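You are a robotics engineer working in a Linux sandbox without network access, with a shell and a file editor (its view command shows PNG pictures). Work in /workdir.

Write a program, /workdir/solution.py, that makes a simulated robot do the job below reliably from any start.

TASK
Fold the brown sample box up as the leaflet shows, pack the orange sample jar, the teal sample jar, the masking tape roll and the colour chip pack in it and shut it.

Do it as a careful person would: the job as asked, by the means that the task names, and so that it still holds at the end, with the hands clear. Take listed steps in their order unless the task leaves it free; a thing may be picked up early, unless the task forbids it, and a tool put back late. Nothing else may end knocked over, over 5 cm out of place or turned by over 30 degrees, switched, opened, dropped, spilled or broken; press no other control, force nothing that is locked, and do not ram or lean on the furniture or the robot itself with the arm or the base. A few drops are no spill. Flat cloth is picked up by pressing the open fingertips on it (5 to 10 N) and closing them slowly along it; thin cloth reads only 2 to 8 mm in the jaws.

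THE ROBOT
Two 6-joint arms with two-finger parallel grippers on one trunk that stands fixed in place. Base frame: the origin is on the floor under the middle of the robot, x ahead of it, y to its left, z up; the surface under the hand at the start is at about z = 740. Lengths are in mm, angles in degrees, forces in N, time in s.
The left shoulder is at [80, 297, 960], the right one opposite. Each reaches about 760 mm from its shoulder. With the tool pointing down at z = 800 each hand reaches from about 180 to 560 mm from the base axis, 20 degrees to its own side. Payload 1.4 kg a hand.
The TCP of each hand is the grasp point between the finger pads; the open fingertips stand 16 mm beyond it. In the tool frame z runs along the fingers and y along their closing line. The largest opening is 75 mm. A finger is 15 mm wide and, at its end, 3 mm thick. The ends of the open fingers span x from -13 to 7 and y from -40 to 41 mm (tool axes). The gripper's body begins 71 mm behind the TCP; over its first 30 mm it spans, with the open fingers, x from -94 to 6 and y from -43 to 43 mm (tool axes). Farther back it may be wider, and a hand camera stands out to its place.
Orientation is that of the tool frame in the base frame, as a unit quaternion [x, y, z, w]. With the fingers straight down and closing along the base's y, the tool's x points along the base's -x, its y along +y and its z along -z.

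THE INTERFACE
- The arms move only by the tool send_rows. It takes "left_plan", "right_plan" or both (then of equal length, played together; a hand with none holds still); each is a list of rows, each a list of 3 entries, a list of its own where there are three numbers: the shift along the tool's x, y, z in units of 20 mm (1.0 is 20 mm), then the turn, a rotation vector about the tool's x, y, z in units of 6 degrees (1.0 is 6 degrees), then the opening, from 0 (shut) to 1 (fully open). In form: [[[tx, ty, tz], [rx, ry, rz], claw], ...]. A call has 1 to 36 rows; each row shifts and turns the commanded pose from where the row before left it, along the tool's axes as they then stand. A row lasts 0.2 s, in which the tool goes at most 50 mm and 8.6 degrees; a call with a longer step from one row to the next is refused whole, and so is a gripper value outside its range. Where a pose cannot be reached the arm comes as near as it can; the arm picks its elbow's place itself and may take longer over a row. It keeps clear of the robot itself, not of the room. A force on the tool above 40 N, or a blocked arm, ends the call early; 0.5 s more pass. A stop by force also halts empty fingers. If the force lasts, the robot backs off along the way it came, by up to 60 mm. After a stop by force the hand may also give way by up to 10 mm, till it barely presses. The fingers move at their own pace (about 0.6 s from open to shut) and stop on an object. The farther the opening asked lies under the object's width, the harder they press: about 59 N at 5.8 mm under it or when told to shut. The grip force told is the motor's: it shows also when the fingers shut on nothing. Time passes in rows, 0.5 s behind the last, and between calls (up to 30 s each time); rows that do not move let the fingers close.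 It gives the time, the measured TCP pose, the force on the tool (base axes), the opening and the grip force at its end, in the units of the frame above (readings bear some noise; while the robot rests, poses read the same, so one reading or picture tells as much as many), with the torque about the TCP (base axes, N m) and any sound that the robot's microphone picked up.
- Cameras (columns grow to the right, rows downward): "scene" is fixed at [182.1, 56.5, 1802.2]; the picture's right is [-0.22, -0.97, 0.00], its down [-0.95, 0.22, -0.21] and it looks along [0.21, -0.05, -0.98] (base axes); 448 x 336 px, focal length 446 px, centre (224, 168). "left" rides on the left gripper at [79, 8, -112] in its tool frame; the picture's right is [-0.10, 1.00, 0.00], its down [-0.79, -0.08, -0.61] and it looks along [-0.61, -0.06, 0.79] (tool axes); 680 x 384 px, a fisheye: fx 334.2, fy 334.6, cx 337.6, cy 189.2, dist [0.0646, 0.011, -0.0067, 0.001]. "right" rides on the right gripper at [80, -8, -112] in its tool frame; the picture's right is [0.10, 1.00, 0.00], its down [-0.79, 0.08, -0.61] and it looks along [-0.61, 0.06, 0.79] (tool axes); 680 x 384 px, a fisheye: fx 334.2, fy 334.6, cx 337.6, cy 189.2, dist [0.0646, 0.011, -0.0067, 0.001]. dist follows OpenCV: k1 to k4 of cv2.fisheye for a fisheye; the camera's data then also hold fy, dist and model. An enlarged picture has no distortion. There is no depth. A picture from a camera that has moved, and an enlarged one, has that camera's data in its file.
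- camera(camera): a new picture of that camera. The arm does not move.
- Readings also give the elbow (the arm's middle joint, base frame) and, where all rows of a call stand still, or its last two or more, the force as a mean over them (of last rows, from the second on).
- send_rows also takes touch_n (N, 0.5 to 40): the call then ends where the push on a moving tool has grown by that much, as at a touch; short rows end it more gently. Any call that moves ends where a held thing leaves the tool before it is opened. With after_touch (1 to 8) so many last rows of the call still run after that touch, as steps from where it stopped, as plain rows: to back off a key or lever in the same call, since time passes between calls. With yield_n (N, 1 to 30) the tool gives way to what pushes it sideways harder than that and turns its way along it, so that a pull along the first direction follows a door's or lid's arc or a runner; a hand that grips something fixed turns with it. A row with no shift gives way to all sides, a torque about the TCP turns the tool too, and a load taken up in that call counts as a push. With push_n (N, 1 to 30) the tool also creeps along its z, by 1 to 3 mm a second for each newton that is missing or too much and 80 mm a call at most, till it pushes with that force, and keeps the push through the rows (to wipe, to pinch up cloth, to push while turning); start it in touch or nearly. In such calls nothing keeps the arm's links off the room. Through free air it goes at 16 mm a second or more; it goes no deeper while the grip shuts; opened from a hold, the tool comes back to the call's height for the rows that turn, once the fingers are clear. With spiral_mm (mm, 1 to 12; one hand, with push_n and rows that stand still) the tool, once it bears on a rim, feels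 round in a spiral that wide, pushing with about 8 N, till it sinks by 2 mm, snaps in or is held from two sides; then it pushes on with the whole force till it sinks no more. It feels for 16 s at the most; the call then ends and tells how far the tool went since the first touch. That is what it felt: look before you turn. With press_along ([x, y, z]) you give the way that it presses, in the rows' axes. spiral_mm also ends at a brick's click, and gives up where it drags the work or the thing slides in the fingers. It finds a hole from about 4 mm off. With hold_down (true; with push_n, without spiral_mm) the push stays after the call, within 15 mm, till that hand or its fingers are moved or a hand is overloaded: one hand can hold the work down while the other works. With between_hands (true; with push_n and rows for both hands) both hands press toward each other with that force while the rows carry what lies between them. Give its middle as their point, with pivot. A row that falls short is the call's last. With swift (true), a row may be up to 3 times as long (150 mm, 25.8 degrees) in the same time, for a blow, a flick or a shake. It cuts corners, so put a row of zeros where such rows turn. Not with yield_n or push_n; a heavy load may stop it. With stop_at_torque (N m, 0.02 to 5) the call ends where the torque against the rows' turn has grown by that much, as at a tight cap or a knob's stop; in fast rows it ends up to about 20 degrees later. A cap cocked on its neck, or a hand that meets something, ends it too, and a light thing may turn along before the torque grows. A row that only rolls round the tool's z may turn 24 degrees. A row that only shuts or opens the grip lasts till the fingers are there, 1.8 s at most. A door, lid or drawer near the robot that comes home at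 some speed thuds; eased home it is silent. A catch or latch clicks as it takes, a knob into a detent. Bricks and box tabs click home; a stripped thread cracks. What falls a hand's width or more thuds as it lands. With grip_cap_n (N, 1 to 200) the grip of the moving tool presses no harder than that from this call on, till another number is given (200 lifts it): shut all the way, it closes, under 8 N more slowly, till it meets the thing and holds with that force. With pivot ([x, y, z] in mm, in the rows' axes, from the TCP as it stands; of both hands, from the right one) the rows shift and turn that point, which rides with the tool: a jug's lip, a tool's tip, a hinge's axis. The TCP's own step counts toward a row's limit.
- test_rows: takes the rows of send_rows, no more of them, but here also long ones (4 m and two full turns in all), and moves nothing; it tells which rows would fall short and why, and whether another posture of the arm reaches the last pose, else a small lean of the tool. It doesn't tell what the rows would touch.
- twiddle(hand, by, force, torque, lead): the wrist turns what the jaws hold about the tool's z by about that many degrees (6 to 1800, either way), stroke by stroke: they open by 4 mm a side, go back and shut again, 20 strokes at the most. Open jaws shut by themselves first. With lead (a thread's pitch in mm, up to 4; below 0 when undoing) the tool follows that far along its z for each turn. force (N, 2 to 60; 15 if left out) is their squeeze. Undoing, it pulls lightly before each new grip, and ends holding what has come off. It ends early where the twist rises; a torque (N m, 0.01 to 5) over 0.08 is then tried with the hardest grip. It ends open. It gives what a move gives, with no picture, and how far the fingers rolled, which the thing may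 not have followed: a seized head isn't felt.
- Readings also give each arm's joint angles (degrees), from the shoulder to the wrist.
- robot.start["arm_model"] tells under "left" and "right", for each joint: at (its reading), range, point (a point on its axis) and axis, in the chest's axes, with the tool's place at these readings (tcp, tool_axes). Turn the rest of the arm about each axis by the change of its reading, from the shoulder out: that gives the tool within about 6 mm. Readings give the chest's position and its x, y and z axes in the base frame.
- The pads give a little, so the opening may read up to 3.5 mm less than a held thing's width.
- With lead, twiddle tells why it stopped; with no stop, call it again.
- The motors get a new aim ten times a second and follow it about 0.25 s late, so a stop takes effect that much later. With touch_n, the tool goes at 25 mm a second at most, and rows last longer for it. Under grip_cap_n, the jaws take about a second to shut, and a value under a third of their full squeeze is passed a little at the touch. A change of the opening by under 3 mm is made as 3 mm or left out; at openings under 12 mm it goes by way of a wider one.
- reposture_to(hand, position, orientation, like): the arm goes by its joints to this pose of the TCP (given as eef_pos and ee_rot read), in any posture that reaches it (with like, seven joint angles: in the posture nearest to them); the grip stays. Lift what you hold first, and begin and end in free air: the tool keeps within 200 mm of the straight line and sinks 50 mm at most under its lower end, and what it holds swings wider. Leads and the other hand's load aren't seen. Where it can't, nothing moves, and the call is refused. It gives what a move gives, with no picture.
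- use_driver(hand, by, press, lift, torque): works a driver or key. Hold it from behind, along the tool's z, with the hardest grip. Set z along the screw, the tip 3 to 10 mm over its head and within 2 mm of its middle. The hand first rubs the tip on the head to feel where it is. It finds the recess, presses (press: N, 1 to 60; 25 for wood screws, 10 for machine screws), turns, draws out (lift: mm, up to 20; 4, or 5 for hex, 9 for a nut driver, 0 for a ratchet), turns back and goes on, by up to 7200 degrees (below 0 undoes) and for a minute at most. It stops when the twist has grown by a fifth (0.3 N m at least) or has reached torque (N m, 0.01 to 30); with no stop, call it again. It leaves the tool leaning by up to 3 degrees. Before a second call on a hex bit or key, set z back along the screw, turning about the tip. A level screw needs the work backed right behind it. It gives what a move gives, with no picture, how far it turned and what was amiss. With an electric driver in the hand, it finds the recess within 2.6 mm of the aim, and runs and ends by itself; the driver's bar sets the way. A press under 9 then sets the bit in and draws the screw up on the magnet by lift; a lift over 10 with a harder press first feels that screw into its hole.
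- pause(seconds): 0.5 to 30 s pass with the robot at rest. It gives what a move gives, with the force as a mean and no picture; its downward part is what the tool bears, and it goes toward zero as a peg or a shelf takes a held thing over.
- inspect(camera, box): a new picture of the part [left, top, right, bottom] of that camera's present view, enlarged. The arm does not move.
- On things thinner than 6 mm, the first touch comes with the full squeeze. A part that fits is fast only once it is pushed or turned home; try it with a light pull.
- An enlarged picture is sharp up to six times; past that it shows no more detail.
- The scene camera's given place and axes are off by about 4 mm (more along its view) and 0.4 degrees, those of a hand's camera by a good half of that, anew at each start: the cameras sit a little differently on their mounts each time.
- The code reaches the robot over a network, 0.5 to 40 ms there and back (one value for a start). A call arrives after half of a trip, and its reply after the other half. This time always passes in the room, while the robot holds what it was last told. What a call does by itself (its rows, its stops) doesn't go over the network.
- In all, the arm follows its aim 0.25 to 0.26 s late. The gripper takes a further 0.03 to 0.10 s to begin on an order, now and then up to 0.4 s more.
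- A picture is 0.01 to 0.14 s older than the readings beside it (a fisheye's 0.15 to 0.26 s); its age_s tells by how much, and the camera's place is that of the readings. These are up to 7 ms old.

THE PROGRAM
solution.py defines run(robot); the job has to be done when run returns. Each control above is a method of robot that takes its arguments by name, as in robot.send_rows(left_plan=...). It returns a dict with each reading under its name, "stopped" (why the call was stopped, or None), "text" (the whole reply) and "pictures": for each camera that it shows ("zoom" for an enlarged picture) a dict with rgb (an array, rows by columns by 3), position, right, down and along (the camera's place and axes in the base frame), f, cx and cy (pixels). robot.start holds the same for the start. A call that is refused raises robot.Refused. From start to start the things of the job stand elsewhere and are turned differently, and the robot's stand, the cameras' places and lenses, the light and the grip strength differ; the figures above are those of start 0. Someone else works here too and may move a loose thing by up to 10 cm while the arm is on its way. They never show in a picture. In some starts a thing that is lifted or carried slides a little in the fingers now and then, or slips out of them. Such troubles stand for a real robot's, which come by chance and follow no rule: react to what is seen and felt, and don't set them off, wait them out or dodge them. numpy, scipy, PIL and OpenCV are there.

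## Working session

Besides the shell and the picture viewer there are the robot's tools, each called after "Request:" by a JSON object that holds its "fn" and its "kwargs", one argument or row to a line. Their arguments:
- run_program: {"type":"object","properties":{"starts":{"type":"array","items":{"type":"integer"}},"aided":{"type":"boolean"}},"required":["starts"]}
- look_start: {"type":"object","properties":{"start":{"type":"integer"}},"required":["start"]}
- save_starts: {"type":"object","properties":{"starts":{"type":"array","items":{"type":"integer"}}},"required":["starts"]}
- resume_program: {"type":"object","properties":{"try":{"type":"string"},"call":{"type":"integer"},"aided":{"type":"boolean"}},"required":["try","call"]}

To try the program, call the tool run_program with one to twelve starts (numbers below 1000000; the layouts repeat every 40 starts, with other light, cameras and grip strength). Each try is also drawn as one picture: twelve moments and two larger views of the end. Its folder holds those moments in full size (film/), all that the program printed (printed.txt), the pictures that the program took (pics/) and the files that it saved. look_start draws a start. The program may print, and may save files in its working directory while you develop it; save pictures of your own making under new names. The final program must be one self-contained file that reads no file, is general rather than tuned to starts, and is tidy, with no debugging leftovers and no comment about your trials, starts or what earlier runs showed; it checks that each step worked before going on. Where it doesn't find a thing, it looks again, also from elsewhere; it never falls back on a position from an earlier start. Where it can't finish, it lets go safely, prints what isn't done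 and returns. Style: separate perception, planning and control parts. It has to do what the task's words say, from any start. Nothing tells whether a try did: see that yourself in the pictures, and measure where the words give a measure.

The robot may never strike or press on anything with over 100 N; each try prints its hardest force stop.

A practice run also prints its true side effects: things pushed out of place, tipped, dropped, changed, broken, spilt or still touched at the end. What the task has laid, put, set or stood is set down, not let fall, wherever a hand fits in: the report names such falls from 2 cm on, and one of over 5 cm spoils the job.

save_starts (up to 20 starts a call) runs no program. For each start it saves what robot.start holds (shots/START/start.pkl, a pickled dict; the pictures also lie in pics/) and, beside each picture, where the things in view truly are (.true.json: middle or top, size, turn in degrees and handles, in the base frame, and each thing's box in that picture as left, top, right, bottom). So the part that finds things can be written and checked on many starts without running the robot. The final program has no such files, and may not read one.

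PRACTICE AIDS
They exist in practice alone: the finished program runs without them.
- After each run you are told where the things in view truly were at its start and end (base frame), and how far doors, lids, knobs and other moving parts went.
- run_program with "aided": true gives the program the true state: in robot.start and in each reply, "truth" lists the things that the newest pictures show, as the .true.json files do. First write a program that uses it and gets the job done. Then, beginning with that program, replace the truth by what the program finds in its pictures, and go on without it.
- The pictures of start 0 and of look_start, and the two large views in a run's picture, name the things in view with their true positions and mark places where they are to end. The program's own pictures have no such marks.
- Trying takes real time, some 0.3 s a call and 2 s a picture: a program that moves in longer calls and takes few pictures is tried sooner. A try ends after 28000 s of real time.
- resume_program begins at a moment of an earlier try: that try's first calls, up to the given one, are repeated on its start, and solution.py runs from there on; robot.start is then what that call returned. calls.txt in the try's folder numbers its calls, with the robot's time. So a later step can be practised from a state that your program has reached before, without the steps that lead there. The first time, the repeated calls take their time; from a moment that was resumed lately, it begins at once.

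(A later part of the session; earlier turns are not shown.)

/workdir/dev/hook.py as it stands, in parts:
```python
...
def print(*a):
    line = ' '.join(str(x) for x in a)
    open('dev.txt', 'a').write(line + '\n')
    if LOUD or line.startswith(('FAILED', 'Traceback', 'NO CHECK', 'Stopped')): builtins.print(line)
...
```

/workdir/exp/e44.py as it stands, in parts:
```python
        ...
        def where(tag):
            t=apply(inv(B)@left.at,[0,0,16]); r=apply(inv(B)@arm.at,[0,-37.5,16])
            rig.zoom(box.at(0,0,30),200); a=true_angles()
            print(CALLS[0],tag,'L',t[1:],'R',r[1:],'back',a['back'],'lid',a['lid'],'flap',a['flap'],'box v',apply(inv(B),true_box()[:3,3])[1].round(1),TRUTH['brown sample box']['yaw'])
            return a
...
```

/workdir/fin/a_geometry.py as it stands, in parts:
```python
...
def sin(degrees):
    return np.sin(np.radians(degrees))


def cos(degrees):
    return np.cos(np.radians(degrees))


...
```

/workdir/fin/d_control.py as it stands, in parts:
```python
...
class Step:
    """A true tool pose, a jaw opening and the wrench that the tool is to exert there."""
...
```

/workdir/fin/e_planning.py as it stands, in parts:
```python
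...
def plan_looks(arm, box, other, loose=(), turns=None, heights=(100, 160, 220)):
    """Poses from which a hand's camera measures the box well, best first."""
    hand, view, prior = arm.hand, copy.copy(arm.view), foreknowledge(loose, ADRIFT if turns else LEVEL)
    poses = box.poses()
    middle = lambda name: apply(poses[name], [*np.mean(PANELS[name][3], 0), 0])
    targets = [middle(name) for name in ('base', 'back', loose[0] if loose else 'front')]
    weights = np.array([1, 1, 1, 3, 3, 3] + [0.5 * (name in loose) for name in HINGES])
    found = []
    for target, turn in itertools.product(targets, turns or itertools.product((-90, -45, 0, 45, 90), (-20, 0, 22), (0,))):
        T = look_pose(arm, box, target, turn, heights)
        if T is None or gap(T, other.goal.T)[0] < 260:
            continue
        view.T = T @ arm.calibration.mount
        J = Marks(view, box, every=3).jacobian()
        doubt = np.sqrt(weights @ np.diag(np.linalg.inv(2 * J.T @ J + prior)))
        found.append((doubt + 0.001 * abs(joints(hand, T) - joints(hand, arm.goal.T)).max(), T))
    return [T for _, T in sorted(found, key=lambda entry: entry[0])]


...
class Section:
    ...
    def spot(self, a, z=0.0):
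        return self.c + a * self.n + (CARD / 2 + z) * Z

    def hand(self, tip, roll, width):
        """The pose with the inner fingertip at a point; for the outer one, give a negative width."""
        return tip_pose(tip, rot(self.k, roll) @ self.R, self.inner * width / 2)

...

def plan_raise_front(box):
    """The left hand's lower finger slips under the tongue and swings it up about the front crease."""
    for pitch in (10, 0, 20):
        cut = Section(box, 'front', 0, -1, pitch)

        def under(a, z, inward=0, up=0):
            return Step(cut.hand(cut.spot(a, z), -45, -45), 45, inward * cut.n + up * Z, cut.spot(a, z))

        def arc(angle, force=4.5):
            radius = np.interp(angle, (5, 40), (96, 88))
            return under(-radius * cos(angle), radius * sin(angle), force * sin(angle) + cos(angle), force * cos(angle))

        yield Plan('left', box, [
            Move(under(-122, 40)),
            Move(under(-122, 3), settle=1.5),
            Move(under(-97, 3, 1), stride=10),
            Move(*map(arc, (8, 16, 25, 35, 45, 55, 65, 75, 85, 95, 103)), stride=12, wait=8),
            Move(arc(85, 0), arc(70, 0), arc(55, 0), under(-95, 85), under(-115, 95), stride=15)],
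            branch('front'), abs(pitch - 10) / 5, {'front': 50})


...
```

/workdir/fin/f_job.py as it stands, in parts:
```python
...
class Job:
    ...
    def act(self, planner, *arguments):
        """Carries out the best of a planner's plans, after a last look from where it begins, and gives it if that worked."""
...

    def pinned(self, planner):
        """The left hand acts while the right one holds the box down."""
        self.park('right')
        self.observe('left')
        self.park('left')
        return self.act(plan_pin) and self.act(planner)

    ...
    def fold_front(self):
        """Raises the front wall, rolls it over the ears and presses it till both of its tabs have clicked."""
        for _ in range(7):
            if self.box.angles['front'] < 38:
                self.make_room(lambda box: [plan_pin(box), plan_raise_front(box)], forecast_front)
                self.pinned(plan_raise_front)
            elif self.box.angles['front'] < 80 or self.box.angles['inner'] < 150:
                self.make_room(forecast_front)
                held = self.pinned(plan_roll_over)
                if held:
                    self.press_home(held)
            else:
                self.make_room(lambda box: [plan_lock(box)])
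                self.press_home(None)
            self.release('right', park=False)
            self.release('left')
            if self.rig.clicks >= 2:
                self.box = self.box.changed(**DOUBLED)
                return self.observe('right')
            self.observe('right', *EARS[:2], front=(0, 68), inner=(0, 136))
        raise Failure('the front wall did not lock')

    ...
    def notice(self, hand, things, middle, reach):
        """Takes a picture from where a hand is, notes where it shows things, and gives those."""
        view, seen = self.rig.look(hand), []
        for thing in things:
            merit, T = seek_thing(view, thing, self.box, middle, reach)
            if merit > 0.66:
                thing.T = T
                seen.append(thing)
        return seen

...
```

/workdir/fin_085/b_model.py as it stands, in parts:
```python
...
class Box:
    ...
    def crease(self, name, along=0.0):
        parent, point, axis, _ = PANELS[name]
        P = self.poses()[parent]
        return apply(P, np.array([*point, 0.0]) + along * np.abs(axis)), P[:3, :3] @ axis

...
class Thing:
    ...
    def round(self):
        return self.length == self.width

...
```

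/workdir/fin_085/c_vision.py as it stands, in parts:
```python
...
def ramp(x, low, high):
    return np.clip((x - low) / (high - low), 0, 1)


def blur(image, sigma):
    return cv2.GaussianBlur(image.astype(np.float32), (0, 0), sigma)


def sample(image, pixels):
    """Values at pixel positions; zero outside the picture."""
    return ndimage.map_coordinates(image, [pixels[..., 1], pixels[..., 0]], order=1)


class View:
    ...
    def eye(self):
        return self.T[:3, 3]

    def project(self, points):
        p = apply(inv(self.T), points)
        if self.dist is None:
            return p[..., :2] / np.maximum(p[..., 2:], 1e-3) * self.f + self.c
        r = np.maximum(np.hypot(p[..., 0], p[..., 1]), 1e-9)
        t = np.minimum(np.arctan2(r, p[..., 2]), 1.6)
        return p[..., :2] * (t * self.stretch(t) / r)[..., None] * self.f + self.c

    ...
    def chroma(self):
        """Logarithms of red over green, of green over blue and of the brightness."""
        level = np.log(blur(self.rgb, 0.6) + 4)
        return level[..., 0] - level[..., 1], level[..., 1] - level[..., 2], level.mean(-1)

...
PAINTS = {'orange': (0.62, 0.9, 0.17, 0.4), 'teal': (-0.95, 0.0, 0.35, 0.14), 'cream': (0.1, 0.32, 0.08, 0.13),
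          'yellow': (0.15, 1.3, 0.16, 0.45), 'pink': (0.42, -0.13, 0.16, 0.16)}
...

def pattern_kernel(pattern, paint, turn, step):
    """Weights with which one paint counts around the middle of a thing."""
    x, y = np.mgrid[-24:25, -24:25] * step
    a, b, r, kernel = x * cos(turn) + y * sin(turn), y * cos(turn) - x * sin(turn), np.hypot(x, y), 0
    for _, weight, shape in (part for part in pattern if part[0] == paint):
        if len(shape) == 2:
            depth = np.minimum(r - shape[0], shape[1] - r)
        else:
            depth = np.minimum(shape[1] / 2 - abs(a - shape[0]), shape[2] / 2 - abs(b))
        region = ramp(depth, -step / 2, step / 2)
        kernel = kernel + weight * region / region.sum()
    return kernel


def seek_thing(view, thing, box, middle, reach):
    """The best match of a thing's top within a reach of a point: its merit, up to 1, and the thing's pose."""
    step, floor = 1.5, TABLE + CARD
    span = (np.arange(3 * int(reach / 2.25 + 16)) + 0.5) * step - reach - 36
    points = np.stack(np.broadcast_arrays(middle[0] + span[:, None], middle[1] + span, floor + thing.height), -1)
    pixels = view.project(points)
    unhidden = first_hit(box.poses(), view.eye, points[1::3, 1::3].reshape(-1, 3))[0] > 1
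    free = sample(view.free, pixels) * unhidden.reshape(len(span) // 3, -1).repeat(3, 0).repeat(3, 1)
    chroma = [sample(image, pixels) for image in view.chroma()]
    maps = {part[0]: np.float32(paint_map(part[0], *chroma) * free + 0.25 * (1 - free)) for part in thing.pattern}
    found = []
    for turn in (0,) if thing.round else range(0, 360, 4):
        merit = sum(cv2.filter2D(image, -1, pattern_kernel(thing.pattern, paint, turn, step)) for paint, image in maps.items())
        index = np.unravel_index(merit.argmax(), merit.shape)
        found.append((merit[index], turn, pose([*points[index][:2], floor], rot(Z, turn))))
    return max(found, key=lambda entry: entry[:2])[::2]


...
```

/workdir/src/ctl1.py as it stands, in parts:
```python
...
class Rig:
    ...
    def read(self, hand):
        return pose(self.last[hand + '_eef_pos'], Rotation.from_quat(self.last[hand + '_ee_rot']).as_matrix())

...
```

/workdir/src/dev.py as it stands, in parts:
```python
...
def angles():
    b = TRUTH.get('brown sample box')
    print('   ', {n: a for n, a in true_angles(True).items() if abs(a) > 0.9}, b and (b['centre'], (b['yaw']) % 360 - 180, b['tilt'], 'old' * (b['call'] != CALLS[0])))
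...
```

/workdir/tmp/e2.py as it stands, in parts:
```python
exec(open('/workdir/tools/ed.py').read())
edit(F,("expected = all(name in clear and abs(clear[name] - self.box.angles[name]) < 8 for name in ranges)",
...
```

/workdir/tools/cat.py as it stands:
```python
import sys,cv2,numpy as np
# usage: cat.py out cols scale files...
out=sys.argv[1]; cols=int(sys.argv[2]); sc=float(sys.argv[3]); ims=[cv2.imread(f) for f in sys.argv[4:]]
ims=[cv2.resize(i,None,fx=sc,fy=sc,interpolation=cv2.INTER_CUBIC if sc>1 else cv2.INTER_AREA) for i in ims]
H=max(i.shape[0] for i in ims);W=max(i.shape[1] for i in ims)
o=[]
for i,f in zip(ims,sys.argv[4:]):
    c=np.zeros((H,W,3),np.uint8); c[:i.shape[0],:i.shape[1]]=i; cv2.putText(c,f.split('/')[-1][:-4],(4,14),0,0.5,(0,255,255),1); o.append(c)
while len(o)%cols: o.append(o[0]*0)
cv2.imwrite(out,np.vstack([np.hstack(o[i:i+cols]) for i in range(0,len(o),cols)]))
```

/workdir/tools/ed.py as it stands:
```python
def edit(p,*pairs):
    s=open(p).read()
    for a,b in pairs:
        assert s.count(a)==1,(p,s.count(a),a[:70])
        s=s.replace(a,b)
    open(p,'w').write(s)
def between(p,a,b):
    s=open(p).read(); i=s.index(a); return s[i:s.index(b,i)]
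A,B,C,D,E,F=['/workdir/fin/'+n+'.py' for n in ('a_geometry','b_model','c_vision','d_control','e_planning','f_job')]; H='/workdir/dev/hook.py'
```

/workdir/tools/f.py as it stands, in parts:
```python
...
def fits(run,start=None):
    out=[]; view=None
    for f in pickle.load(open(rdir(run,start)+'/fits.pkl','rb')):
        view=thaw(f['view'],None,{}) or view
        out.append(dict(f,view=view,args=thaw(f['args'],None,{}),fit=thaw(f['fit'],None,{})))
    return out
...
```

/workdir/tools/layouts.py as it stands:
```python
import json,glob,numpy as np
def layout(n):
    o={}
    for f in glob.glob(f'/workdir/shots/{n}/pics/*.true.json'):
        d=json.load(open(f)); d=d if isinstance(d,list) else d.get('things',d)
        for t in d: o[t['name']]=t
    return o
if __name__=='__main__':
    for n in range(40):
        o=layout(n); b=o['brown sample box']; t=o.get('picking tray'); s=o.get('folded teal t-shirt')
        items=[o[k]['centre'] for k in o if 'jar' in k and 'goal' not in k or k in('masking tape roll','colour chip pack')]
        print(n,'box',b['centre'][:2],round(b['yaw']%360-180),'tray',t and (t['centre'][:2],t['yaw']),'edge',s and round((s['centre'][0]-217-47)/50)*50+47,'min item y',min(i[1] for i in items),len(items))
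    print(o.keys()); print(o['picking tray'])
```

```bash
cd /workdir; cut -c1-150 runs/086_start26/dev.txt; ls runs/086_start26/film | tail -6;  python3 tools/cat.py tmp/s.png 3 1.2 $(ls runs/086_start26/film/*.png | tail -3)
```

```text
340  see 0.91  [ 366. -330.    5.] err [ -4. -12.  -1.] 
341-348 pin room 32 cost 0 al 0.89/177 [-11.1   5.1  -1.1   1.1] 
353 0 a-89.7 z68.3 r-44.3 w45.1 g0.0 F n3 k3 z-0 | front 0.1 top -0.0 in 16.9 sides 89.9 88.3 ears 87.7 86.7 [ 370. -318.    6.] 741.0
357 1 a-89.9 z34.2 r-44.9 w45.1 g0.1 F n-1 k-1 z1 | front 0.1 top -0.0 in 16.9 sides 89.9 88.3 ears 87.7 86.7 [ 370. -318.    6.] 741.0
359 2 a-63.7 z38.2 r-45.4 w45.1 g0.7 F n-5 k-4 z2 | front 0.5 top 0.3 in 18.6 sides 89.9 88.3 ears 87.7 86.7 [ 370. -318.    6.] 741.0
361 3 a-51.4 z65.8 r-48.0 w45.1 g0.8 F n-1 k-1 z-3 | front 8.9 top 5.2 in 28.2 sides 89.9 88.3 ears 87.7 86.7 [ 370. -318.    6.] 741.0
      goal a-62 z45 [ 49.  46. 102. -15.  74.  65.]
363 3 a-48.1 z73.2 r-47.7 w45.1 g0.5 F n-0 k1 z-5 | front 13.4 top 5.2 in 28.3 sides 89.9 88.3 ears 87.7 86.7 [ 370. -318.    6.] 741.0
      goal a-58 z58 [ 49.  46. 101. -13.  74.  65.]
365 3 a-42.3 z83.8 r-47.3 w45.1 g0.6 F n-3 k0 z-5 | front 19.7 top 6.6 in 29.8 sides 89.9 88.3 ears 87.7 86.7 [ 370. -318.    6.] 741.0
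      goal a-51 z71 [ 50.  45.  99. -10.  74.  65.]
367 3 a-33.4 z94.7 r-47.3 w45.1 g0.8 F n-2 k2 z-4 | front 27.9 top 7.3 in 31.4 sides 89.9 88.3 ears 87.7 86.7 [ 370. -318.    6.] 741.0
      goal a-41 z83 [50. 45. 96. -7. 74. 66.]
369 3 a-20.6 z108.5 r-47.7 w45.1 g1.0 F n-3 k1 z-3 | front 40.0 top 7.3 in 31.3 sides 89.9 88.3 ears 87.7 86.7 [ 370. -318.    6.] 741.0
      goal a-30 z94 [51. 44. 93. -4. 75. 66.]
371 3 a-7.6 z123.0 r-48.3 w45.1 g0.9 F n-5 k-2 z-0 | front 50.3 top 7.2 in 31.2 sides 89.9 88.3 ears 87.7 86.7 [ 370. -318.    6.] 741.0
      goal a-18 z104 [52. 45. 89. -1. 76. 67.]
373 3 a12.1 z145.2 r-50.4 w45.1 g0.0 F n-4 k-3 z1 | front 22.1 top 0.2 in 20.4 sides 89.9 88.3 ears 87.7 86.7 [ 370. -318.    6.] 741.0
      goal a-5 z112 [53. 45. 84.  1. 76. 68.]
375 3 a26.5 z148.7 r-50.6 w45.1 g0.1 F n-7 k-4 z1 | front 22.1 top 0.2 in 20.4 sides 89.9 88.3 ears 87.7 86.7 [ 370. -318.    6.] 741.0
      goal a9 z117 [54. 47. 80.  3. 76. 69.]
377 3 a38.5 z143.8 r-49.4 w45.1 g0.0 F n-8 k-4 z0 | front 22.1 top 0.2 in 20.4 sides 89.9 88.3 ears 87.7 86.7 [ 370. -318.    6.] 741.0
      goal a25 z119 [55. 50. 74.  6. 77. 69.]
379 3 a51.2 z137.0 r-48.5 w45.1 g0.0 F n-7 k-4 z-0 | front 22.1 top 0.2 in 20.4 sides 89.9 88.3 ears 87.7 86.7 [ 370. -318.    6.] 741.0
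      goal a40 z119 [56. 54. 69.  9. 78. 70.]
381 3 a60.9 z127.9 r-47.4 w45.1 g0.0 F n-8 k-4 z0 | front 22.1 top 0.2 in 20.4 sides 89.9 88.3 ears 87.7 86.7 [ 370. -318.    6.] 741.0
      goal a52 z117 [57. 57. 64. 12. 79. 70.]
383 4 a-81.5 z125.0 r-44.7 w45.1 g0.0 F n5 k3 z-1 | front 22.1 top 0.2 in 20.4 sides 89.9 88.3 ears 87.7 86.7 [ 370. -318.    6.] 741.0
348-383 raise_front room 24 cost 0 al 0.89/99 [-3.1  2.6 -2.5  0.1] 
06_585s.png
07_752s.png
08_756s.png
09_759s.png
10_763s.png
11_767s.png
```

View /workdir/tmp/s.png

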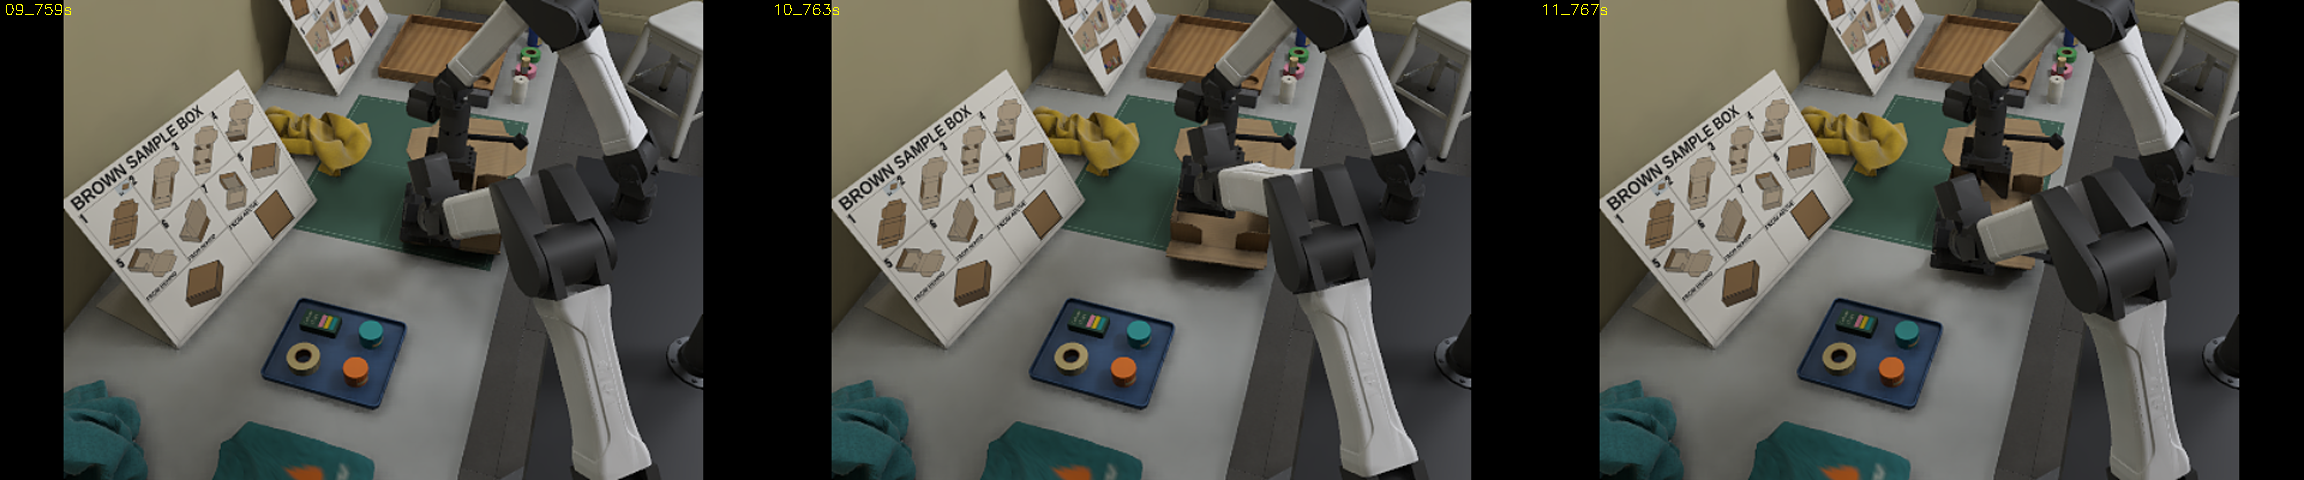

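```bash
cd /workdir; cat > tmp/e.py <<'E'
exec(open('tools/ed.py').read())
edit(E,("def plan_raise_front(box):","def plan_raise_front(box, least=76):"),
("swings it up about the front crease.","swings it up about the front crease, in to a least radius."),
("return Step(cut.hand(cut.spot(a, z), -45, -45), 45,","return Step(cut.hand(cut.spot(a, z), -45, -54), 54,"),
("radius = np.interp(angle, (5, 40), (96, 88))","radius = np.interp(angle, (5, 35), (96, least))"))
edit(F,("""    def pinned(self, planner):""","""    def pinned(self, planner, *arguments):"""),("self.act(plan_pin) and self.act(planner)","self.act(plan_pin) and self.act(planner, *arguments)"),
("""        for _ in range(7):
            if self.box.angles['front'] < 38:""","""        for radius in (76, 68, 84, 72, 80, 64, 76):
            if self.box.angles['front'] < 38:"""),("self.pinned(plan_raise_front)","self.pinned(plan_raise_front, radius)"))
E
python3 tmp/e.py; cat tmp/cr.py; python3 tmp/cr.py 085
```

```text
exec(open('/workdir/tools/f.py').read())
import os
for d in sys.argv[1:]:
  for p in sorted(glob.glob(f'/workdir/runs/{d}_*')):
    run,st=os.path.basename(p).split('_start'); st=int(st)
    if not os.path.exists(p+'/log.pkl'): continue
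    L=logs(run,'start%d'%st); F=fits(run,'start%d'%st); txt=open(p+'/dev.txt').read()
    for m in re.finditer(r'(?m)^(\d+)-(\d+) crease (.*?) room',txt):
        a,b,name=int(m[1]),int(m[2]),m[3]
        f=[f for f in F if a<f['n']<=b and f['kind']=='align'][-1]; box=f['fit'].box; th0=f['truth'][1].get(name,np.nan)
        if th0>15: continue
        nx=[g for g in F if g['n']>b]; th1=nx[0]['truth'][1].get(name,np.nan) if nx else np.nan
        cut=Section(box,name,-238 if 'wing' in name else 0 if name in('near','far') else -15,1)
        o='%s/%2d %-9s %4.1f->%4.1f '%(run,st,name,th0,th1)
        ns=[n for n in range(f['n']+1,b+1) if L[n]['control']=='send_rows']
        def row(n):
            r=L[n]; x=r['arms']['right']; T=x['at']; inner=np.sign(T[:3,1]@cut.n); t=apply(T,[0,inner*x['width']/2,16])-cut.spot(0)
            Fo=np.array(x['force']); g=float(re.search(r'right_finger_force: ([\d.]+)',r['text'])[1])
            return t@cut.n,t[2],bearing(-T[2,2],-T[:3,2]@cut.n),x['width']-cut.length,g,Fo@cut.n,Fo[2],'stopped in' in r['text'],np.sign(T[:3,0]@cut.k),np.degrees(np.arcsin(T[:3,2]@cut.k))
        R=[row(n) for n in ns]
        i=next((i for i,r in enumerate(R) if r[2]>10 or r[7]),len(R)-1)
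        o+='c%2d p%3.0f|'%R[0][8:]
        for r in R[max(i-2,0):i+1]: o+=' a%4.1f z%4.1f r%4.1f w%5.1f g%4.1f n%3.0f z%3.0f%s|'%(r[:7]+('S' if r[7] else '',))
        print(o)
085/ 0 far        0.1->17.3 c 1 p -0| a 8.6 z-1.6 r-2.9 w 14.3 g 0.0 n -2 z 20| a 0.3 z-2.4 r-3.0 w -2.7 g12.5 n -1 z 18| a 2.7 z-0.7 r40.9 w -6.5 g28.8 n  4 z 22|
085/ 0 near       0.6->20.5 c 1 p -0| a 4.8 z-1.6 r-2.1 w 14.3 g 0.0 n -1 z 18| a-2.5 z-1.7 r-2.6 w -2.9 g10.0 n -2 z 14| a-2.4 z 2.6 r40.7 w -7.7 g20.4 n -2 z 16|
085/ 0 inner      0.0->19.4 c-1 p -1| a10.4 z-1.2 r-2.6 w 15.0 g 0.2 n  3 z 19| a 2.4 z-1.5 r-2.8 w -1.4 g16.2 n -1 z 20| a 3.9 z-0.9 r39.3 w -6.0 g29.3 n  0 z 24|
085/ 0 far wing   0.6-> 0.0 c 1 p -1| a 9.3 z-2.5 r-2.6 w 14.7 g 0.1 n  4 z 17| a10.7 z-2.6 r-3.0 w 14.7 g 0.1 n  3 z 19| a-4.6 z-0.1 r-2.1 w -3.7 g 0.0 n -1 z  2S|
085/ 0 near wing  0.4->21.0 c 1 p  1| a 3.7 z-3.4 r-1.3 w 14.5 g 0.0 n -3 z 19| a-1.1 z-3.3 r-2.1 w -2.1 g14.2 n -0 z 20| a 0.2 z 1.5 r40.5 w -7.3 g21.5 n -2 z 18|
085/26 far        0.0->18.0 c 1 p  0| a11.3 z-4.7 r-3.4 w 14.3 g 0.1 n  2 z 20| a 1.0 z-5.8 r-3.2 w -2.9 g 9.4 n  0 z 20| a 5.6 z-3.6 r39.9 w -6.0 g26.1 n  4 z 25|
085/26 near       0.6-> 3.8 c 1 p -0| a 4.7 z-1.9 r-2.0 w 14.9 g 0.1 n -3 z 18| a-2.3 z-2.0 r-2.4 w -3.3 g 8.6 n -3 z 14| a-5.0 z 0.8 r26.6 w-11.5 g 0.1 n  1 z  4S|
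085/26 near       3.8->24.0 c 1 p -0| a 4.9 z-2.4 r-2.0 w 14.3 g 0.1 n -4 z 17| a-1.7 z-2.5 r-2.5 w -2.9 g 9.3 n -1 z 15| a-2.0 z 1.2 r40.5 w -8.2 g16.0 n -4 z 15|
085/26 inner      0.0->15.9 c-1 p -0| a11.1 z-4.3 r-2.6 w 14.6 g 0.0 n -0 z 21| a 2.0 z-4.6 r-2.9 w -2.1 g11.4 n -3 z 20| a 4.6 z-3.3 r38.5 w -7.6 g19.0 n -0 z 26|
085/26 far wing   0.3-> 3.9 c-1 p -0| a12.2 z-4.9 r-3.4 w 14.7 g 0.1 n  4 z 18| a 1.3 z-5.2 r-3.2 w -2.4 g 9.2 n -1 z 19| a 1.1 z-4.0 r39.8 w-11.9 g 0.1 n  3 z 20|
085/26 far wing   3.9-> 5.1 c 1 p -0| a12.4 z-4.4 r-3.4 w 14.5 g 0.2 n  3 z 18| a 3.1 z-4.6 r-3.3 w -2.4 g10.3 n -0 z 19| a 3.4 z-3.6 r40.5 w-12.5 g 0.0 n  5 z 24|
085/26 far wing   5.1-> 5.2 c 1 p -1| a12.7 z-4.3 r-3.4 w 14.5 g 0.0 n  4 z 20| a 1.7 z-4.8 r-3.0 w -3.1 g12.2 n -0 z 20| a-4.0 z 1.3 r19.7 w-13.6 g 0.0 n  3 z  3S|
085/26 far wing   5.2-> 5.2 c 1 p -1| a12.0 z-4.3 r-3.2 w 14.5 g 0.0 n  1 z 20| a 2.4 z-4.7 r-3.0 w -2.2 g11.4 n -1 z 19| a 4.2 z-4.0 r40.6 w-13.0 g 0.1 n  5 z 24|
085/26 far wing   5.2->18.1 c 1 p -1| a10.9 z-3.7 r-3.2 w 14.7 g 0.1 n  2 z 18| a 0.8 z-4.2 r-3.0 w -3.1 g11.9 n -1 z 17| a 5.9 z-3.1 r40.1 w -7.9 g15.7 n  7 z 27|
085/26 near wing  0.6->22.0 c-1 p  0| a 3.6 z-1.4 r-2.4 w 14.7 g 0.1 n -2 z 18| a-3.6 z-1.2 r-2.5 w -2.0 g12.5 n -1 z 17| a-2.0 z 0.9 r40.5 w -6.6 g22.9 n -2 z 16|
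085/26 flap       0.5->21.0 c 1 p  0| a 9.5 z-2.7 r-1.9 w 15.2 g 0.1 n -1 z 18| a-0.7 z-2.9 r-2.2 w -2.6 g12.5 n -2 z 19| a 2.8 z-1.6 r39.2 w -7.2 g21.3 n -2 z 24|
085/33 far        0.0->18.2 c 1 p  0| a 9.9 z-1.6 r-3.4 w 14.4 g 0.1 n  2 z 19| a-0.0 z-2.6 r-3.2 w -2.9 g 9.7 n  2 z 20| a 2.0 z-0.7 r40.4 w -6.5 g26.6 n  3 z 22|
085/33 near       0.7->20.2 c 1 p -0| a 5.1 z-1.2 r-2.2 w 14.4 g 0.0 n  1 z 19| a-3.0 z-1.5 r-2.5 w -2.6 g10.9 n -2 z 18| a-3.7 z 2.4 r41.0 w -7.4 g18.9 n -2 z 15|
085/33 inner      0.0->15.4 c-1 p -0| a10.4 z-2.6 r-2.3 w 15.0 g 0.0 n  1 z 19| a 1.1 z-2.8 r-2.9 w -2.7 g12.4 n  1 z 18| a 2.8 z-0.3 r39.6 w -8.8 g14.6 n -1 z 22|
085/33 far wing   0.2-> 0.0 c 1 p -1| a10.5 z-2.9 r-2.9 w 14.8 g 0.1 n  0 z 19| a 1.6 z-3.1 r-2.9 w -2.4 g 9.3 n  0 z 20| a 1.6 z-3.3 r41.0 w-12.3 g 0.0 n  6 z 23|
085/33 far wing   0.0-> 3.4 c 1 p -1| a10.3 z-2.6 r-3.1 w 14.7 g 0.1 n  3 z 18| a 0.7 z-3.0 r-3.1 w -3.0 g 8.0 n  1 z 18| a-2.1 z-2.9 r41.7 w-12.0 g 0.1 n  5 z 21|
085/33 far wing   3.4->10.0 c 1 p -1| a10.3 z-3.0 r-3.0 w 14.8 g 0.0 n  4 z 21| a 0.9 z-3.1 r-3.2 w -3.3 g 9.5 n  0 z 21| a 6.3 z-6.1 r41.0 w -4.1 g51.0 n  6 z 26|
085/33 far wing  10.0->30.4 c 1 p -1| a10.2 z-2.7 r-2.7 w 13.8 g 0.0 n  0 z 20| a 2.6 z-2.9 r-3.0 w -3.0 g12.3 n  1 z 19| a 5.8 z-3.6 r41.9 w -4.4 g11.1 n  7 z 25|
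085/33 near wing  0.6-> 0.0 c 1 p  1| a 6.8 z-1.9 r-2.2 w 14.7 g 0.1 n -1 z 18| a-1.6 z-1.9 r-2.4 w -2.6 g 9.6 n -1 z 15| a-3.6 z-0.1 r41.0 w-11.8 g 0.0 n -2 z 14|
085/33 near wing  0.0-> 3.9 c 1 p  1| a 6.9 z-1.7 r-2.2 w 14.8 g 0.0 n -2 z 19| a-1.5 z-1.7 r-2.2 w -2.4 g 9.7 n -1 z 17| a-5.4 z 0.3 r41.3 w-11.1 g 0.0 n -2 z 12|
085/33 near wing  3.9->26.7 c 1 p  1| a 6.1 z-1.8 r-2.0 w 14.7 g 0.0 n -2 z 19| a-1.4 z-1.8 r-2.3 w -2.4 g10.2 n -2 z 18| a-3.4 z 3.6 r41.3 w -8.4 g16.0 n -2 z 14|
085/33 flap       0.6->21.0 c 1 p  0| a10.0 z 0.2 r-2.5 w 15.1 g 0.0 n  1 z 18| a-1.7 z-0.6 r-2.0 w -2.5 g12.6 n -2 z 18| a 0.0 z 2.9 r40.1 w -7.5 g17.4 n -2 z 20|
085/ 5 far        0.0->16.3 c-1 p -0| a 9.6 z-2.4 r-3.4 w 14.1 g 0.1 n  5 z 18| a-2.0 z-3.5 r-2.5 w -2.3 g13.2 n -1 z 20| a 6.8 z-4.3 r39.4 w -6.7 g21.9 n  6 z 24|
085/ 5 near       0.9-> 3.5 c 1 p -0| a 3.8 z-3.1 r-1.8 w 14.5 g 0.1 n -2 z 18| a 4.8 z-3.1 r-2.0 w 14.1 g 0.1 n -3 z 19| a 1.2 z-0.8 r-3.2 w -3.5 g 6.9 n -2 z  5S|
085/ 5 near       3.5->23.9 c 1 p -0| a 5.1 z-2.6 r-2.3 w 14.1 g 0.0 n -2 z 17| a-0.0 z-2.8 r-3.0 w -3.1 g 8.1 n -2 z 14| a 0.9 z 0.5 r40.2 w -8.3 g15.0 n -2 z 16|
085/ 5 inner     -0.0->18.5 c-1 p -0| a10.2 z-4.8 r-2.1 w 15.0 g 0.0 n  2 z 18| a 0.6 z-4.8 r-2.5 w -2.6 g11.9 n -2 z 18| a 3.8 z-3.6 r38.7 w -6.6 g20.1 n -2 z 24|
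```

```bash
cd /workdir; sed -n 402,412p fin/c_vision.py; grep -h " thing " runs/079*/dev.txt runs/080*/dev.txt runs/085*/dev.txt | awk '{print}' | sed 's/ uv.*//' | sort -k3,3 -k4,4n | awk '{printf "%s | ", substr($0, index($0,$3))} NR%3==0{print ""}' | tr -s ' ' | cut -c1-200; ls tmp/*.py tools/*.py
```

```text
    for turn in (0,) if thing.round else range(0, 360, 4):
        merit = sum(cv2.filter2D(image, -1, pattern_kernel(thing.pattern, paint, turn, step)) for paint, image in maps.items())
        index = np.unravel_index(merit.argmax(), merit.shape)
        found.append((merit[index], turn, pose([*points[index][:2], floor], rot(Z, turn))))
    return max(found, key=lambda entry: entry[:2])[::2]


class Fingertip:
    """One open fingertip as its hand's camera shows it: dark against the brightest ground seen so far."""

    def __init__(self, side, mount):
colour 0.25 [430. 152.] [-15.2 -35.8] 0 | colour 0.91 [436. 192.] [-9.4 4.5] 0 | colour 0.96 [528. 6.] [ -0.3 -10.8] 0 | 
colour 1.03 [493. 204.] [-6.2 7.2] 0 | colour 1.03 [502. 173.] [-10.4 6. ] 0 | colour 1.04 [491. 205.] [-8. 8.5] 0 | 
colour 1.06 [350. -72.] [0.1 4.8] 0 | colour 1.06 [437. 191.] [-8.2 2.7] 0 | colour 1.06 [372. -44.] [-8.1 -1.6] 0 | 
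maskin 0.14 [580. -58.] [ 102.9 -328. ] 0 | maskin 0.16 [363. -70.] [-153.8 -312.2] 0 | maskin 0.25 [ 625. -335.] [ 95.9 -428.3] 0 | 
maskin 0.38 [531. 80.] [ 1.7 -13.3] 0 | maskin 0.38 [531. 80.] [ 1.7 -13.3] 0 | maskin 0.57 [508. 245.] [-9.4 3. ] 0 | 
maskin 0.57 [508. 245.] [-9.4 3. ] 0 | maskin 0.61 [470. 276.] [-7. 6.] 0 | maskin 0.61 [470. 276.] [-7. 6.] 0 | 
maskin 0.89 [420. -68.] [-0.4 2.5] 0 | maskin 0.94 [469. 275.] [-8. 5.3] 0 | maskin 0.98 [447. -48.] [-6.7 -1.6] 0 | 
maskin 0.99 [529. 88.] [-0.3 -5. ] 0 | maskin 0.99 [508. 247.] [-8.9 4.7] 0 | maskin 0.99 [505. 245.] [-11.6 3.4] 0 | 
maskin 0.99 [470. 275.] [-6.8 5.1] 0 | maskin 1.00 [469. 278.] [-8. 8.3] 0 | maskin 1.00 [533. 77.] [ 4. -15.7] 0 | 
maskin 1.00 [513. 247.] [-4.1 4.9] 0 | orange 0.49 [438. 94.] [-0.5 -2. ] 0 | orange 0.51 [439. 93.] [ 0.5 -2.5] 0 | 
orange 0.51 [440. 93.] [ 1.5 -3. ] 0 | orange 0.51 [440. 94.] [ 1. -2.] 0 | orange 0.57 [437. 93.] [-1.5 -3. ] 0 | 
orange 0.58 [439. 93.] [ 0.2 -2.8] 0 | orange 0.58 [438. 95.] [-1. -1.] 0 | orange 0.58 [441. 93.] [ 1.7 -2.8] 0 | 
orange 0.59 [440. 94.] [ 1.2 -1.8] 0 | orange 0.60 [438. 94.] [-0.8 -2.3] 0 | orange 0.62 [440. 94.] [ 0.7 -2.3] 0 | 
orange 0.65 [442. 93.] [ 2.7 -3.3] 0 | orange 0.77 [416. 254.] [-10.7 3.2] 0 | orange 0.85 [380. 252.] [-10.8 6.2] 0 | 
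orange 0.95 [ 406. -144.] [2.3 1.2] 0 | orange 0.97 [418. 254.] [-9.4 3. ] 0 | orange 0.98 [442. 87.] [ 2.7 -9.3] 0 | 
orange 0.98 [441. 86.] [ 2.5 -9.5] 0 | orange 0.98 [443. 86.] [ 3.7 -9.8] 0 | orange 0.98 [442. 86.] [ 3.5 -10. ] 0 | 
orange 0.98 [442. 86.] [ 3.2 -10.3] 0 | orange 0.98 [441. 86.] [ 2.5 -9.5] 0 | orange 0.98 [443. 86.] [ 3.7 -9.8] 0 | 
orange 0.98 [442. 86.] [ 3.5 -10. ] 0 | orange 0.98 [442. 86.] [ 3.2 -10.3] 0 | orange 0.98 [ 415. -120.] [-5.3 -2.4] 0 | 
orange 0.98 [383. 253.] [-8. 7.5] 0 | orange 0.98 [442. 87.] [ 3.2 -8.8] 0 | orange 0.99 [442. 87.] [ 3. -9.] 0 | 
orange 0.99 [442. 87.] [ 3. -9.] 0 | orange 0.99 [442. 87.] [ 2.7 -9.3] 0 | stopped in row 9 (right hand): the held thing left the tool | 
stopped in row 1 (right hand): the held thing left the tool | stopped in row 12 (right hand): the held thing left the tool | stopped in row 7 (left hand): the held thing left the tool | 
stopped in row 5 (left hand): the held thing left the tool | stopped in row 11 (left hand): the held thing left the tool | stopped in row 1 (left hand): the held thing left the tool | 
stopped in row 11 (left hand): the held thing left the tool | stopped in row 5 (left hand): the held thing left the tool | stopped in row 1 (left hand): the held thing left the tool | 
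stopped in row 1 (right hand): the held thing left the tool | stopped in row 4 (right hand): the held thing left the tool | stopped in row 1 (right hand): the held thing left the tool | 
stopped in row 11 (right hand): the held thing left the tool | stopped in row 1 (right hand): the held thing left the tool | stopped in row 7 (left hand): the held thing left the tool | 
stopped in row 5 (left hand): the held thing left the tool | teal s 0.89 [ 344. -150.] [-0.4 -2.2] 0 | teal s 0.99 [413. 179.] [-8.9 4. ] 0 | 
teal s 0.79 [412. 178.] [-10.2 2.7] 0 | teal s 0.67 [ 353. -109.] [-8.6 -3.3] 0 | teal s 0.97 [406. 181.] [-6.5 8.5] 0 | 
teal s 0.99 [404. 180.] [-7.8 7.2] 0 | teal s 0.99 [438. 11.] [-0.3 -9.3] 0 | 
tmp/a.py
tmp/br.py
tmp/c.py
tmp/c1.py
tmp/c2.py
tmp/cr.py
tmp/e.py
tmp/e1.py
tmp/e2.py
tmp/lk.py
tmp/o1.py
tmp/o2.py
tmp/o3.py
tmp/o4.py
tmp/o5.py
tmp/o6.py
tmp/o7.py
tmp/p1.py
tmp/p2.py
tmp/p3.py
tmp/pb.py
tmp/q.py
tmp/r.py
tmp/s.py
tmp/t1.py
tmp/tr.py
tmp/v1.py
tools/body.py
tools/body2.py
tools/cal1.py
tools/cal2.py
tools/cal3.py
tools/cat.py
tools/clear.py
tools/dev.py
tools/ed.py
tools/f.py
tools/feas.py
tools/feas2.py
tools/kp.py
tools/kp2.py
tools/kp3.py
tools/layouts.py
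tools/pics.py
tools/reach.py
tools/rect.py
tools/sheet.py
tools/t1.py
tools/t10.py
tools/t2.py
tools/t3.py
tools/t4.py
tools/t5.py
tools/t6.py
tools/t7.py
tools/t8.py
tools/t9.py
tools/tk.py
tools/tops.py
tools/v.py
```

```bash
cd /workdir; cat > tmp/e.py <<'E'
exec(open('tools/ed.py').read())
edit(C,(between(C,"def pattern_kernel","def seek_thing"),'''def pattern_kernel(thing, paint, turn, step, foot):
    """Weights with which one paint counts around the middle of a thing's top; its side, down to the foot, is left out."""
    x, y = np.mgrid[-24:25, -24:25] * step
    a, b, r, kernel = x * cos(turn) + y * sin(turn), y * cos(turn) - x * sin(turn), np.hypot(x, y), 0
    down = np.clip((x * foot[0] + y * foot[1]) / (foot @ foot + 1e-9), 0, 1)
    side = (np.hypot(x - down * foot[0], y - down * foot[1]) < thing.width / 2) & (r > thing.width / 2)
    for _, weight, shape in (part for part in thing.pattern if part[0] == paint):
        if len(shape) == 2:
            depth = np.where(side, -step, np.minimum(r - shape[0], shape[1] - r))
        else:
            depth = np.minimum(shape[1] / 2 - abs(a - shape[0]), shape[2] / 2 - abs(b))
        region = ramp(depth, -step / 2, step / 2)
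        kernel = kernel + weight * region / region.sum()
    return kernel


'''),
("    found = []\n    for turn in (0,) if thing.round","    found, foot = [], (view.eye - middle)[:2] * thing.height / (view.eye[2] - floor)\n    for turn in (0,) if thing.round"),
("pattern_kernel(thing.pattern, paint, turn, step))","pattern_kernel(thing, paint, turn, step, foot))"))
edit(F,("merit > 0.66","merit > 0.5"))
E
python3 tmp/e.py; cat > tmp/t2.py <<'E'
exec(open('tools/f.py').read())
out=[]
for run,st in (('079',2),('085',26),('085',33)):
    for f in fits(run,'start%d'%st):
        if f['kind']!='thing': continue
        m0,T0=pickle.loads(pickle.dumps(f['fit'])) if False else f['fit']
        thing,box,middle,reach=f['args']; v=f['view']
        m,T=seek_thing(v,thing,box,middle,reach)
        out.append('%s %.2f>%.2f %s'%(thing.name[:2],m0,m,(T[:2,3]-T0[:2,3]).round().astype(int)))
print(' | '.join(out))
E
python3 tmp/t2.py
```

```text
or 0.97>0.99 [2 2] | te 0.99>0.99 [0 0] | ma 0.57>0.56 [0 0] | co 1.03>1.03 [0 0] | ma 0.57>0.57 [0 0] | ma 0.16>0.15 [ 100 -117] | ma 1.00>1.00 [0 0] | ma 0.99>1.00 [0 0] | or 0.77>0.84 [0 0] | or 0.98>0.99 [0 0] | te 0.79>0.80 [0 0] | te 0.67>0.67 [0 0] | ma 0.99>0.99 [0 0] | ma 0.98>0.98 [0 0] | co 0.25>0.25 [0 0] | co 1.06>1.06 [0 0] | co 0.91>0.91 [0 0] | co 1.06>1.06 [0 0] | or 0.98>0.99 [0 0] | te 0.99>0.99 [2 0] | ma 0.38>0.38 [0 0] | co 0.96>0.96 [0 0] | ma 0.38>0.38 [0 0] | ma 0.25>0.27 [0 0] | ma 0.99>0.99 [0 0] | ma 1.00>1.00 [0 0] | or 0.51>0.66 [2 0] | or 0.99>0.99 [0 0] | or 0.58>0.71 [2 0] | or 0.98>0.99 [0 0] | or 0.51>0.64 [2 2] | or 0.98>0.99 [2 0] | or 0.65>0.80 [2 2] | or 0.98>0.99 [0 0] | or 0.49>0.64 [3 0] | or 0.98>0.99 [0 0] | or 0.62>0.76 [2 0] | or 0.98>0.99 [0 0] | or 0.58>0.74 [3 0] | or 0.99>0.99 [0 0] | or 0.58>0.71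 [2 0] | or 0.99>0.99 [0 0] | or 0.57>0.71 [2 0] | or 0.98>0.99 [0 0] | or 0.59>0.74 [2 0] | or 0.98>0.99 [0 2] | or 0.51>0.69 [2 0] | or 0.98>0.99 [0 0] | or 0.60>0.75 [3 0] | or 0.98>0.99 [0 0] | or 0.98>0.99 [0 0] | te 0.97>0.98 [0 0] | ma 0.61>0.60 [0 0] | co 1.04>1.04 [0 0] | ma 0.61>0.60 [0 0] | ma 0.14>0.13 [ 0 -2] | ma 0.94>0.94 [0 0] | ma 0.99>1.00 [0 0] | or 0.85>0.91 [0 0] | or 0.95>0.99 [ 2 -2] | te 0.99>0.99 [0 0] | te 0.89>0.90 [0 0] | ma 1.00>1.00 [0 0] | ma 0.89>0.89 [0 0] | co 1.03>1.03 [0 0] | co 1.06>1.06 [0 0]
```

```bash
cd /workdir; cat > tmp/t2.py <<'E'
exec(open('tools/f.py').read())
out=[]; _pm=paint_map
def pm2(paint, red, yellow, light):
    usual_red, usual_yellow, red_range, yellow_range = PAINTS[paint]
    like = ramp(np.hypot((red - usual_red) / red_range, (yellow - usual_yellow) / yellow_range), 2, 1)
    brightest = ndimage.maximum_filter(blur(light * (like > 0.5), 1.5), 31)
    return like * (W + (1-W)*ramp(light - brightest, -0.4, -0.15))
paint_map=pm2
for run,st in (('079',2),('085',26),('085',33)):
    for i,f in enumerate([f for f in fits(run,'start%d'%st) if f['kind']=='thing']):
        if st==26 and 12<i: continue
        m0,T0=f['fit']
        thing,box,middle,reach=f['args']; v=f['view']; o=thing.name[:2]
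        for W in (0,0.6,1):
            m,T=seek_thing(v,thing,box,middle,reach); o+=' %.2f %s'%(m,str((T[:2,3]-T0[:2,3]).round().astype(int)).replace(' ',',').replace('[0,0]',''))
        out.append(o)
print(' | '.join(out))
E
python3 tmp/t2.py
```

```text
or 0.99 [2,2] 0.99 [2,2] 1.00 [0,2] | te 0.99  0.99 [0,2] 0.99 [0,2] | ma 0.56  0.56  0.56  | co 1.03  1.02  1.02  | ma 0.57  0.56  0.56  | ma 0.15 [,100,-117] 0.13 [,,90,-140] 0.17 [,,90,-140] | ma 1.00  0.87  0.79 [2,2] | ma 1.00  0.99  0.99  | or 0.84  0.84  0.84  | or 0.99  0.97 [,0,-2] 0.96 [,0,-2] | te 0.80  0.80  0.80 [2,0] | te 0.67  0.71  0.74  | ma 0.99  0.99  0.99  | ma 0.98  0.77 [-2,,0] 0.64 [-2,,0] | co 0.25  0.25  0.25  | co 1.06  1.06  1.06  | co 0.91  0.91  0.91  | co 1.06  1.06  1.06  | or 0.99  0.99  1.00 [-2,,0] | te 0.99 [2,0] 0.99 [2,2] 0.99 [2,2] | ma 0.38  0.38  0.38  | co 0.96  0.95  0.95  | ma 0.38  0.38  0.38  | ma 0.27  0.27  0.27  | ma 0.99  0.93 [,0,-2] 0.90 [,0,-2] | ma 1.00  0.98 [2,0] 0.98 [2,0] | or 0.66 [2,0] 0.66 [2,0] 0.66 [2,0] | or 0.99  1.00  1.00  | or 0.71 [2,0] 0.71 [2,0] 0.71 [2,0] | or 0.99  1.00  1.00  | or 0.64 [2,2] 0.64 [2,2] 0.64 [2,2] | or 0.99  0.99  0.99  | te 0.98  0.95  0.96 [0,2] | ma 0.60  0.60  0.60  | co 1.04  1.04  1.04  | ma 0.60  0.60  0.60  | ma 0.13 [,0,-2] 0.13 [,0,-2] 0.13 [,0,-2] | ma 0.94  0.82  0.74 [0,2] | ma 1.00  1.00  1.00  | or 0.91  0.91  0.91  | or 0.99 [,2,-2] 0.98 [,2,-2] 0.97 [,2,-2] | te 0.99  0.99 [2,2] 0.99 [2,2] | te 0.90  0.87  0.88 [-2,-2] | ma 1.00  1.00  1.00  | ma 0.89  0.89  0.89  | co 1.03  1.03  1.03  | co 1.06  1.07  1.07 
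```

```bash
cd /workdir; cat > tmp/t2.py <<'E'
exec(open('tools/f.py').read())
ims=[]
for run,st,i in (('085',26,8),('079',2,10),('079',2,11),('079',2,8)):
    f=[f for f in fits(run,'start%d'%st) if f['kind']=='thing'][i]
    thing,box,middle,reach=f['args']; view=f['view']; m,T=f['fit']
    span=np.arange(-50,50,0.5); pts=np.stack(np.broadcast_arrays(T[0,3]+span[:,None],T[1,3]+span,743+thing.height),-1); px=view.project(pts)
    rgb=sample(np.float32(view.rgb),px); ch=[sample(i,px) for i in view.chroma()]; free=sample(view.free,px)
    p=paint_map(thing.pattern[0][0],*ch)
    ims.append(np.vstack([rgb,np.dstack([p*255*free,p*255*free,(1-free)*255])])); print(thing.name,m,[c[100,100] for c in ch])
from PIL import Image
Image.fromarray(np.uint8(np.hstack(ims))).resize((1200,600)).save('tmp/s.png')
E
python3 tmp/t2.py
```

```text
Traceback (most recent call last):
  File "/workdir/tmp/t2.py", line 7, in <module>
    rgb=sample(np.float32(view.rgb),px); ch=[sample(i,px) for i in view.chroma()]; free=sample(view.free,px)
  File "<string>", line 15, in sample
RuntimeError: invalid shape for coordinate array
```

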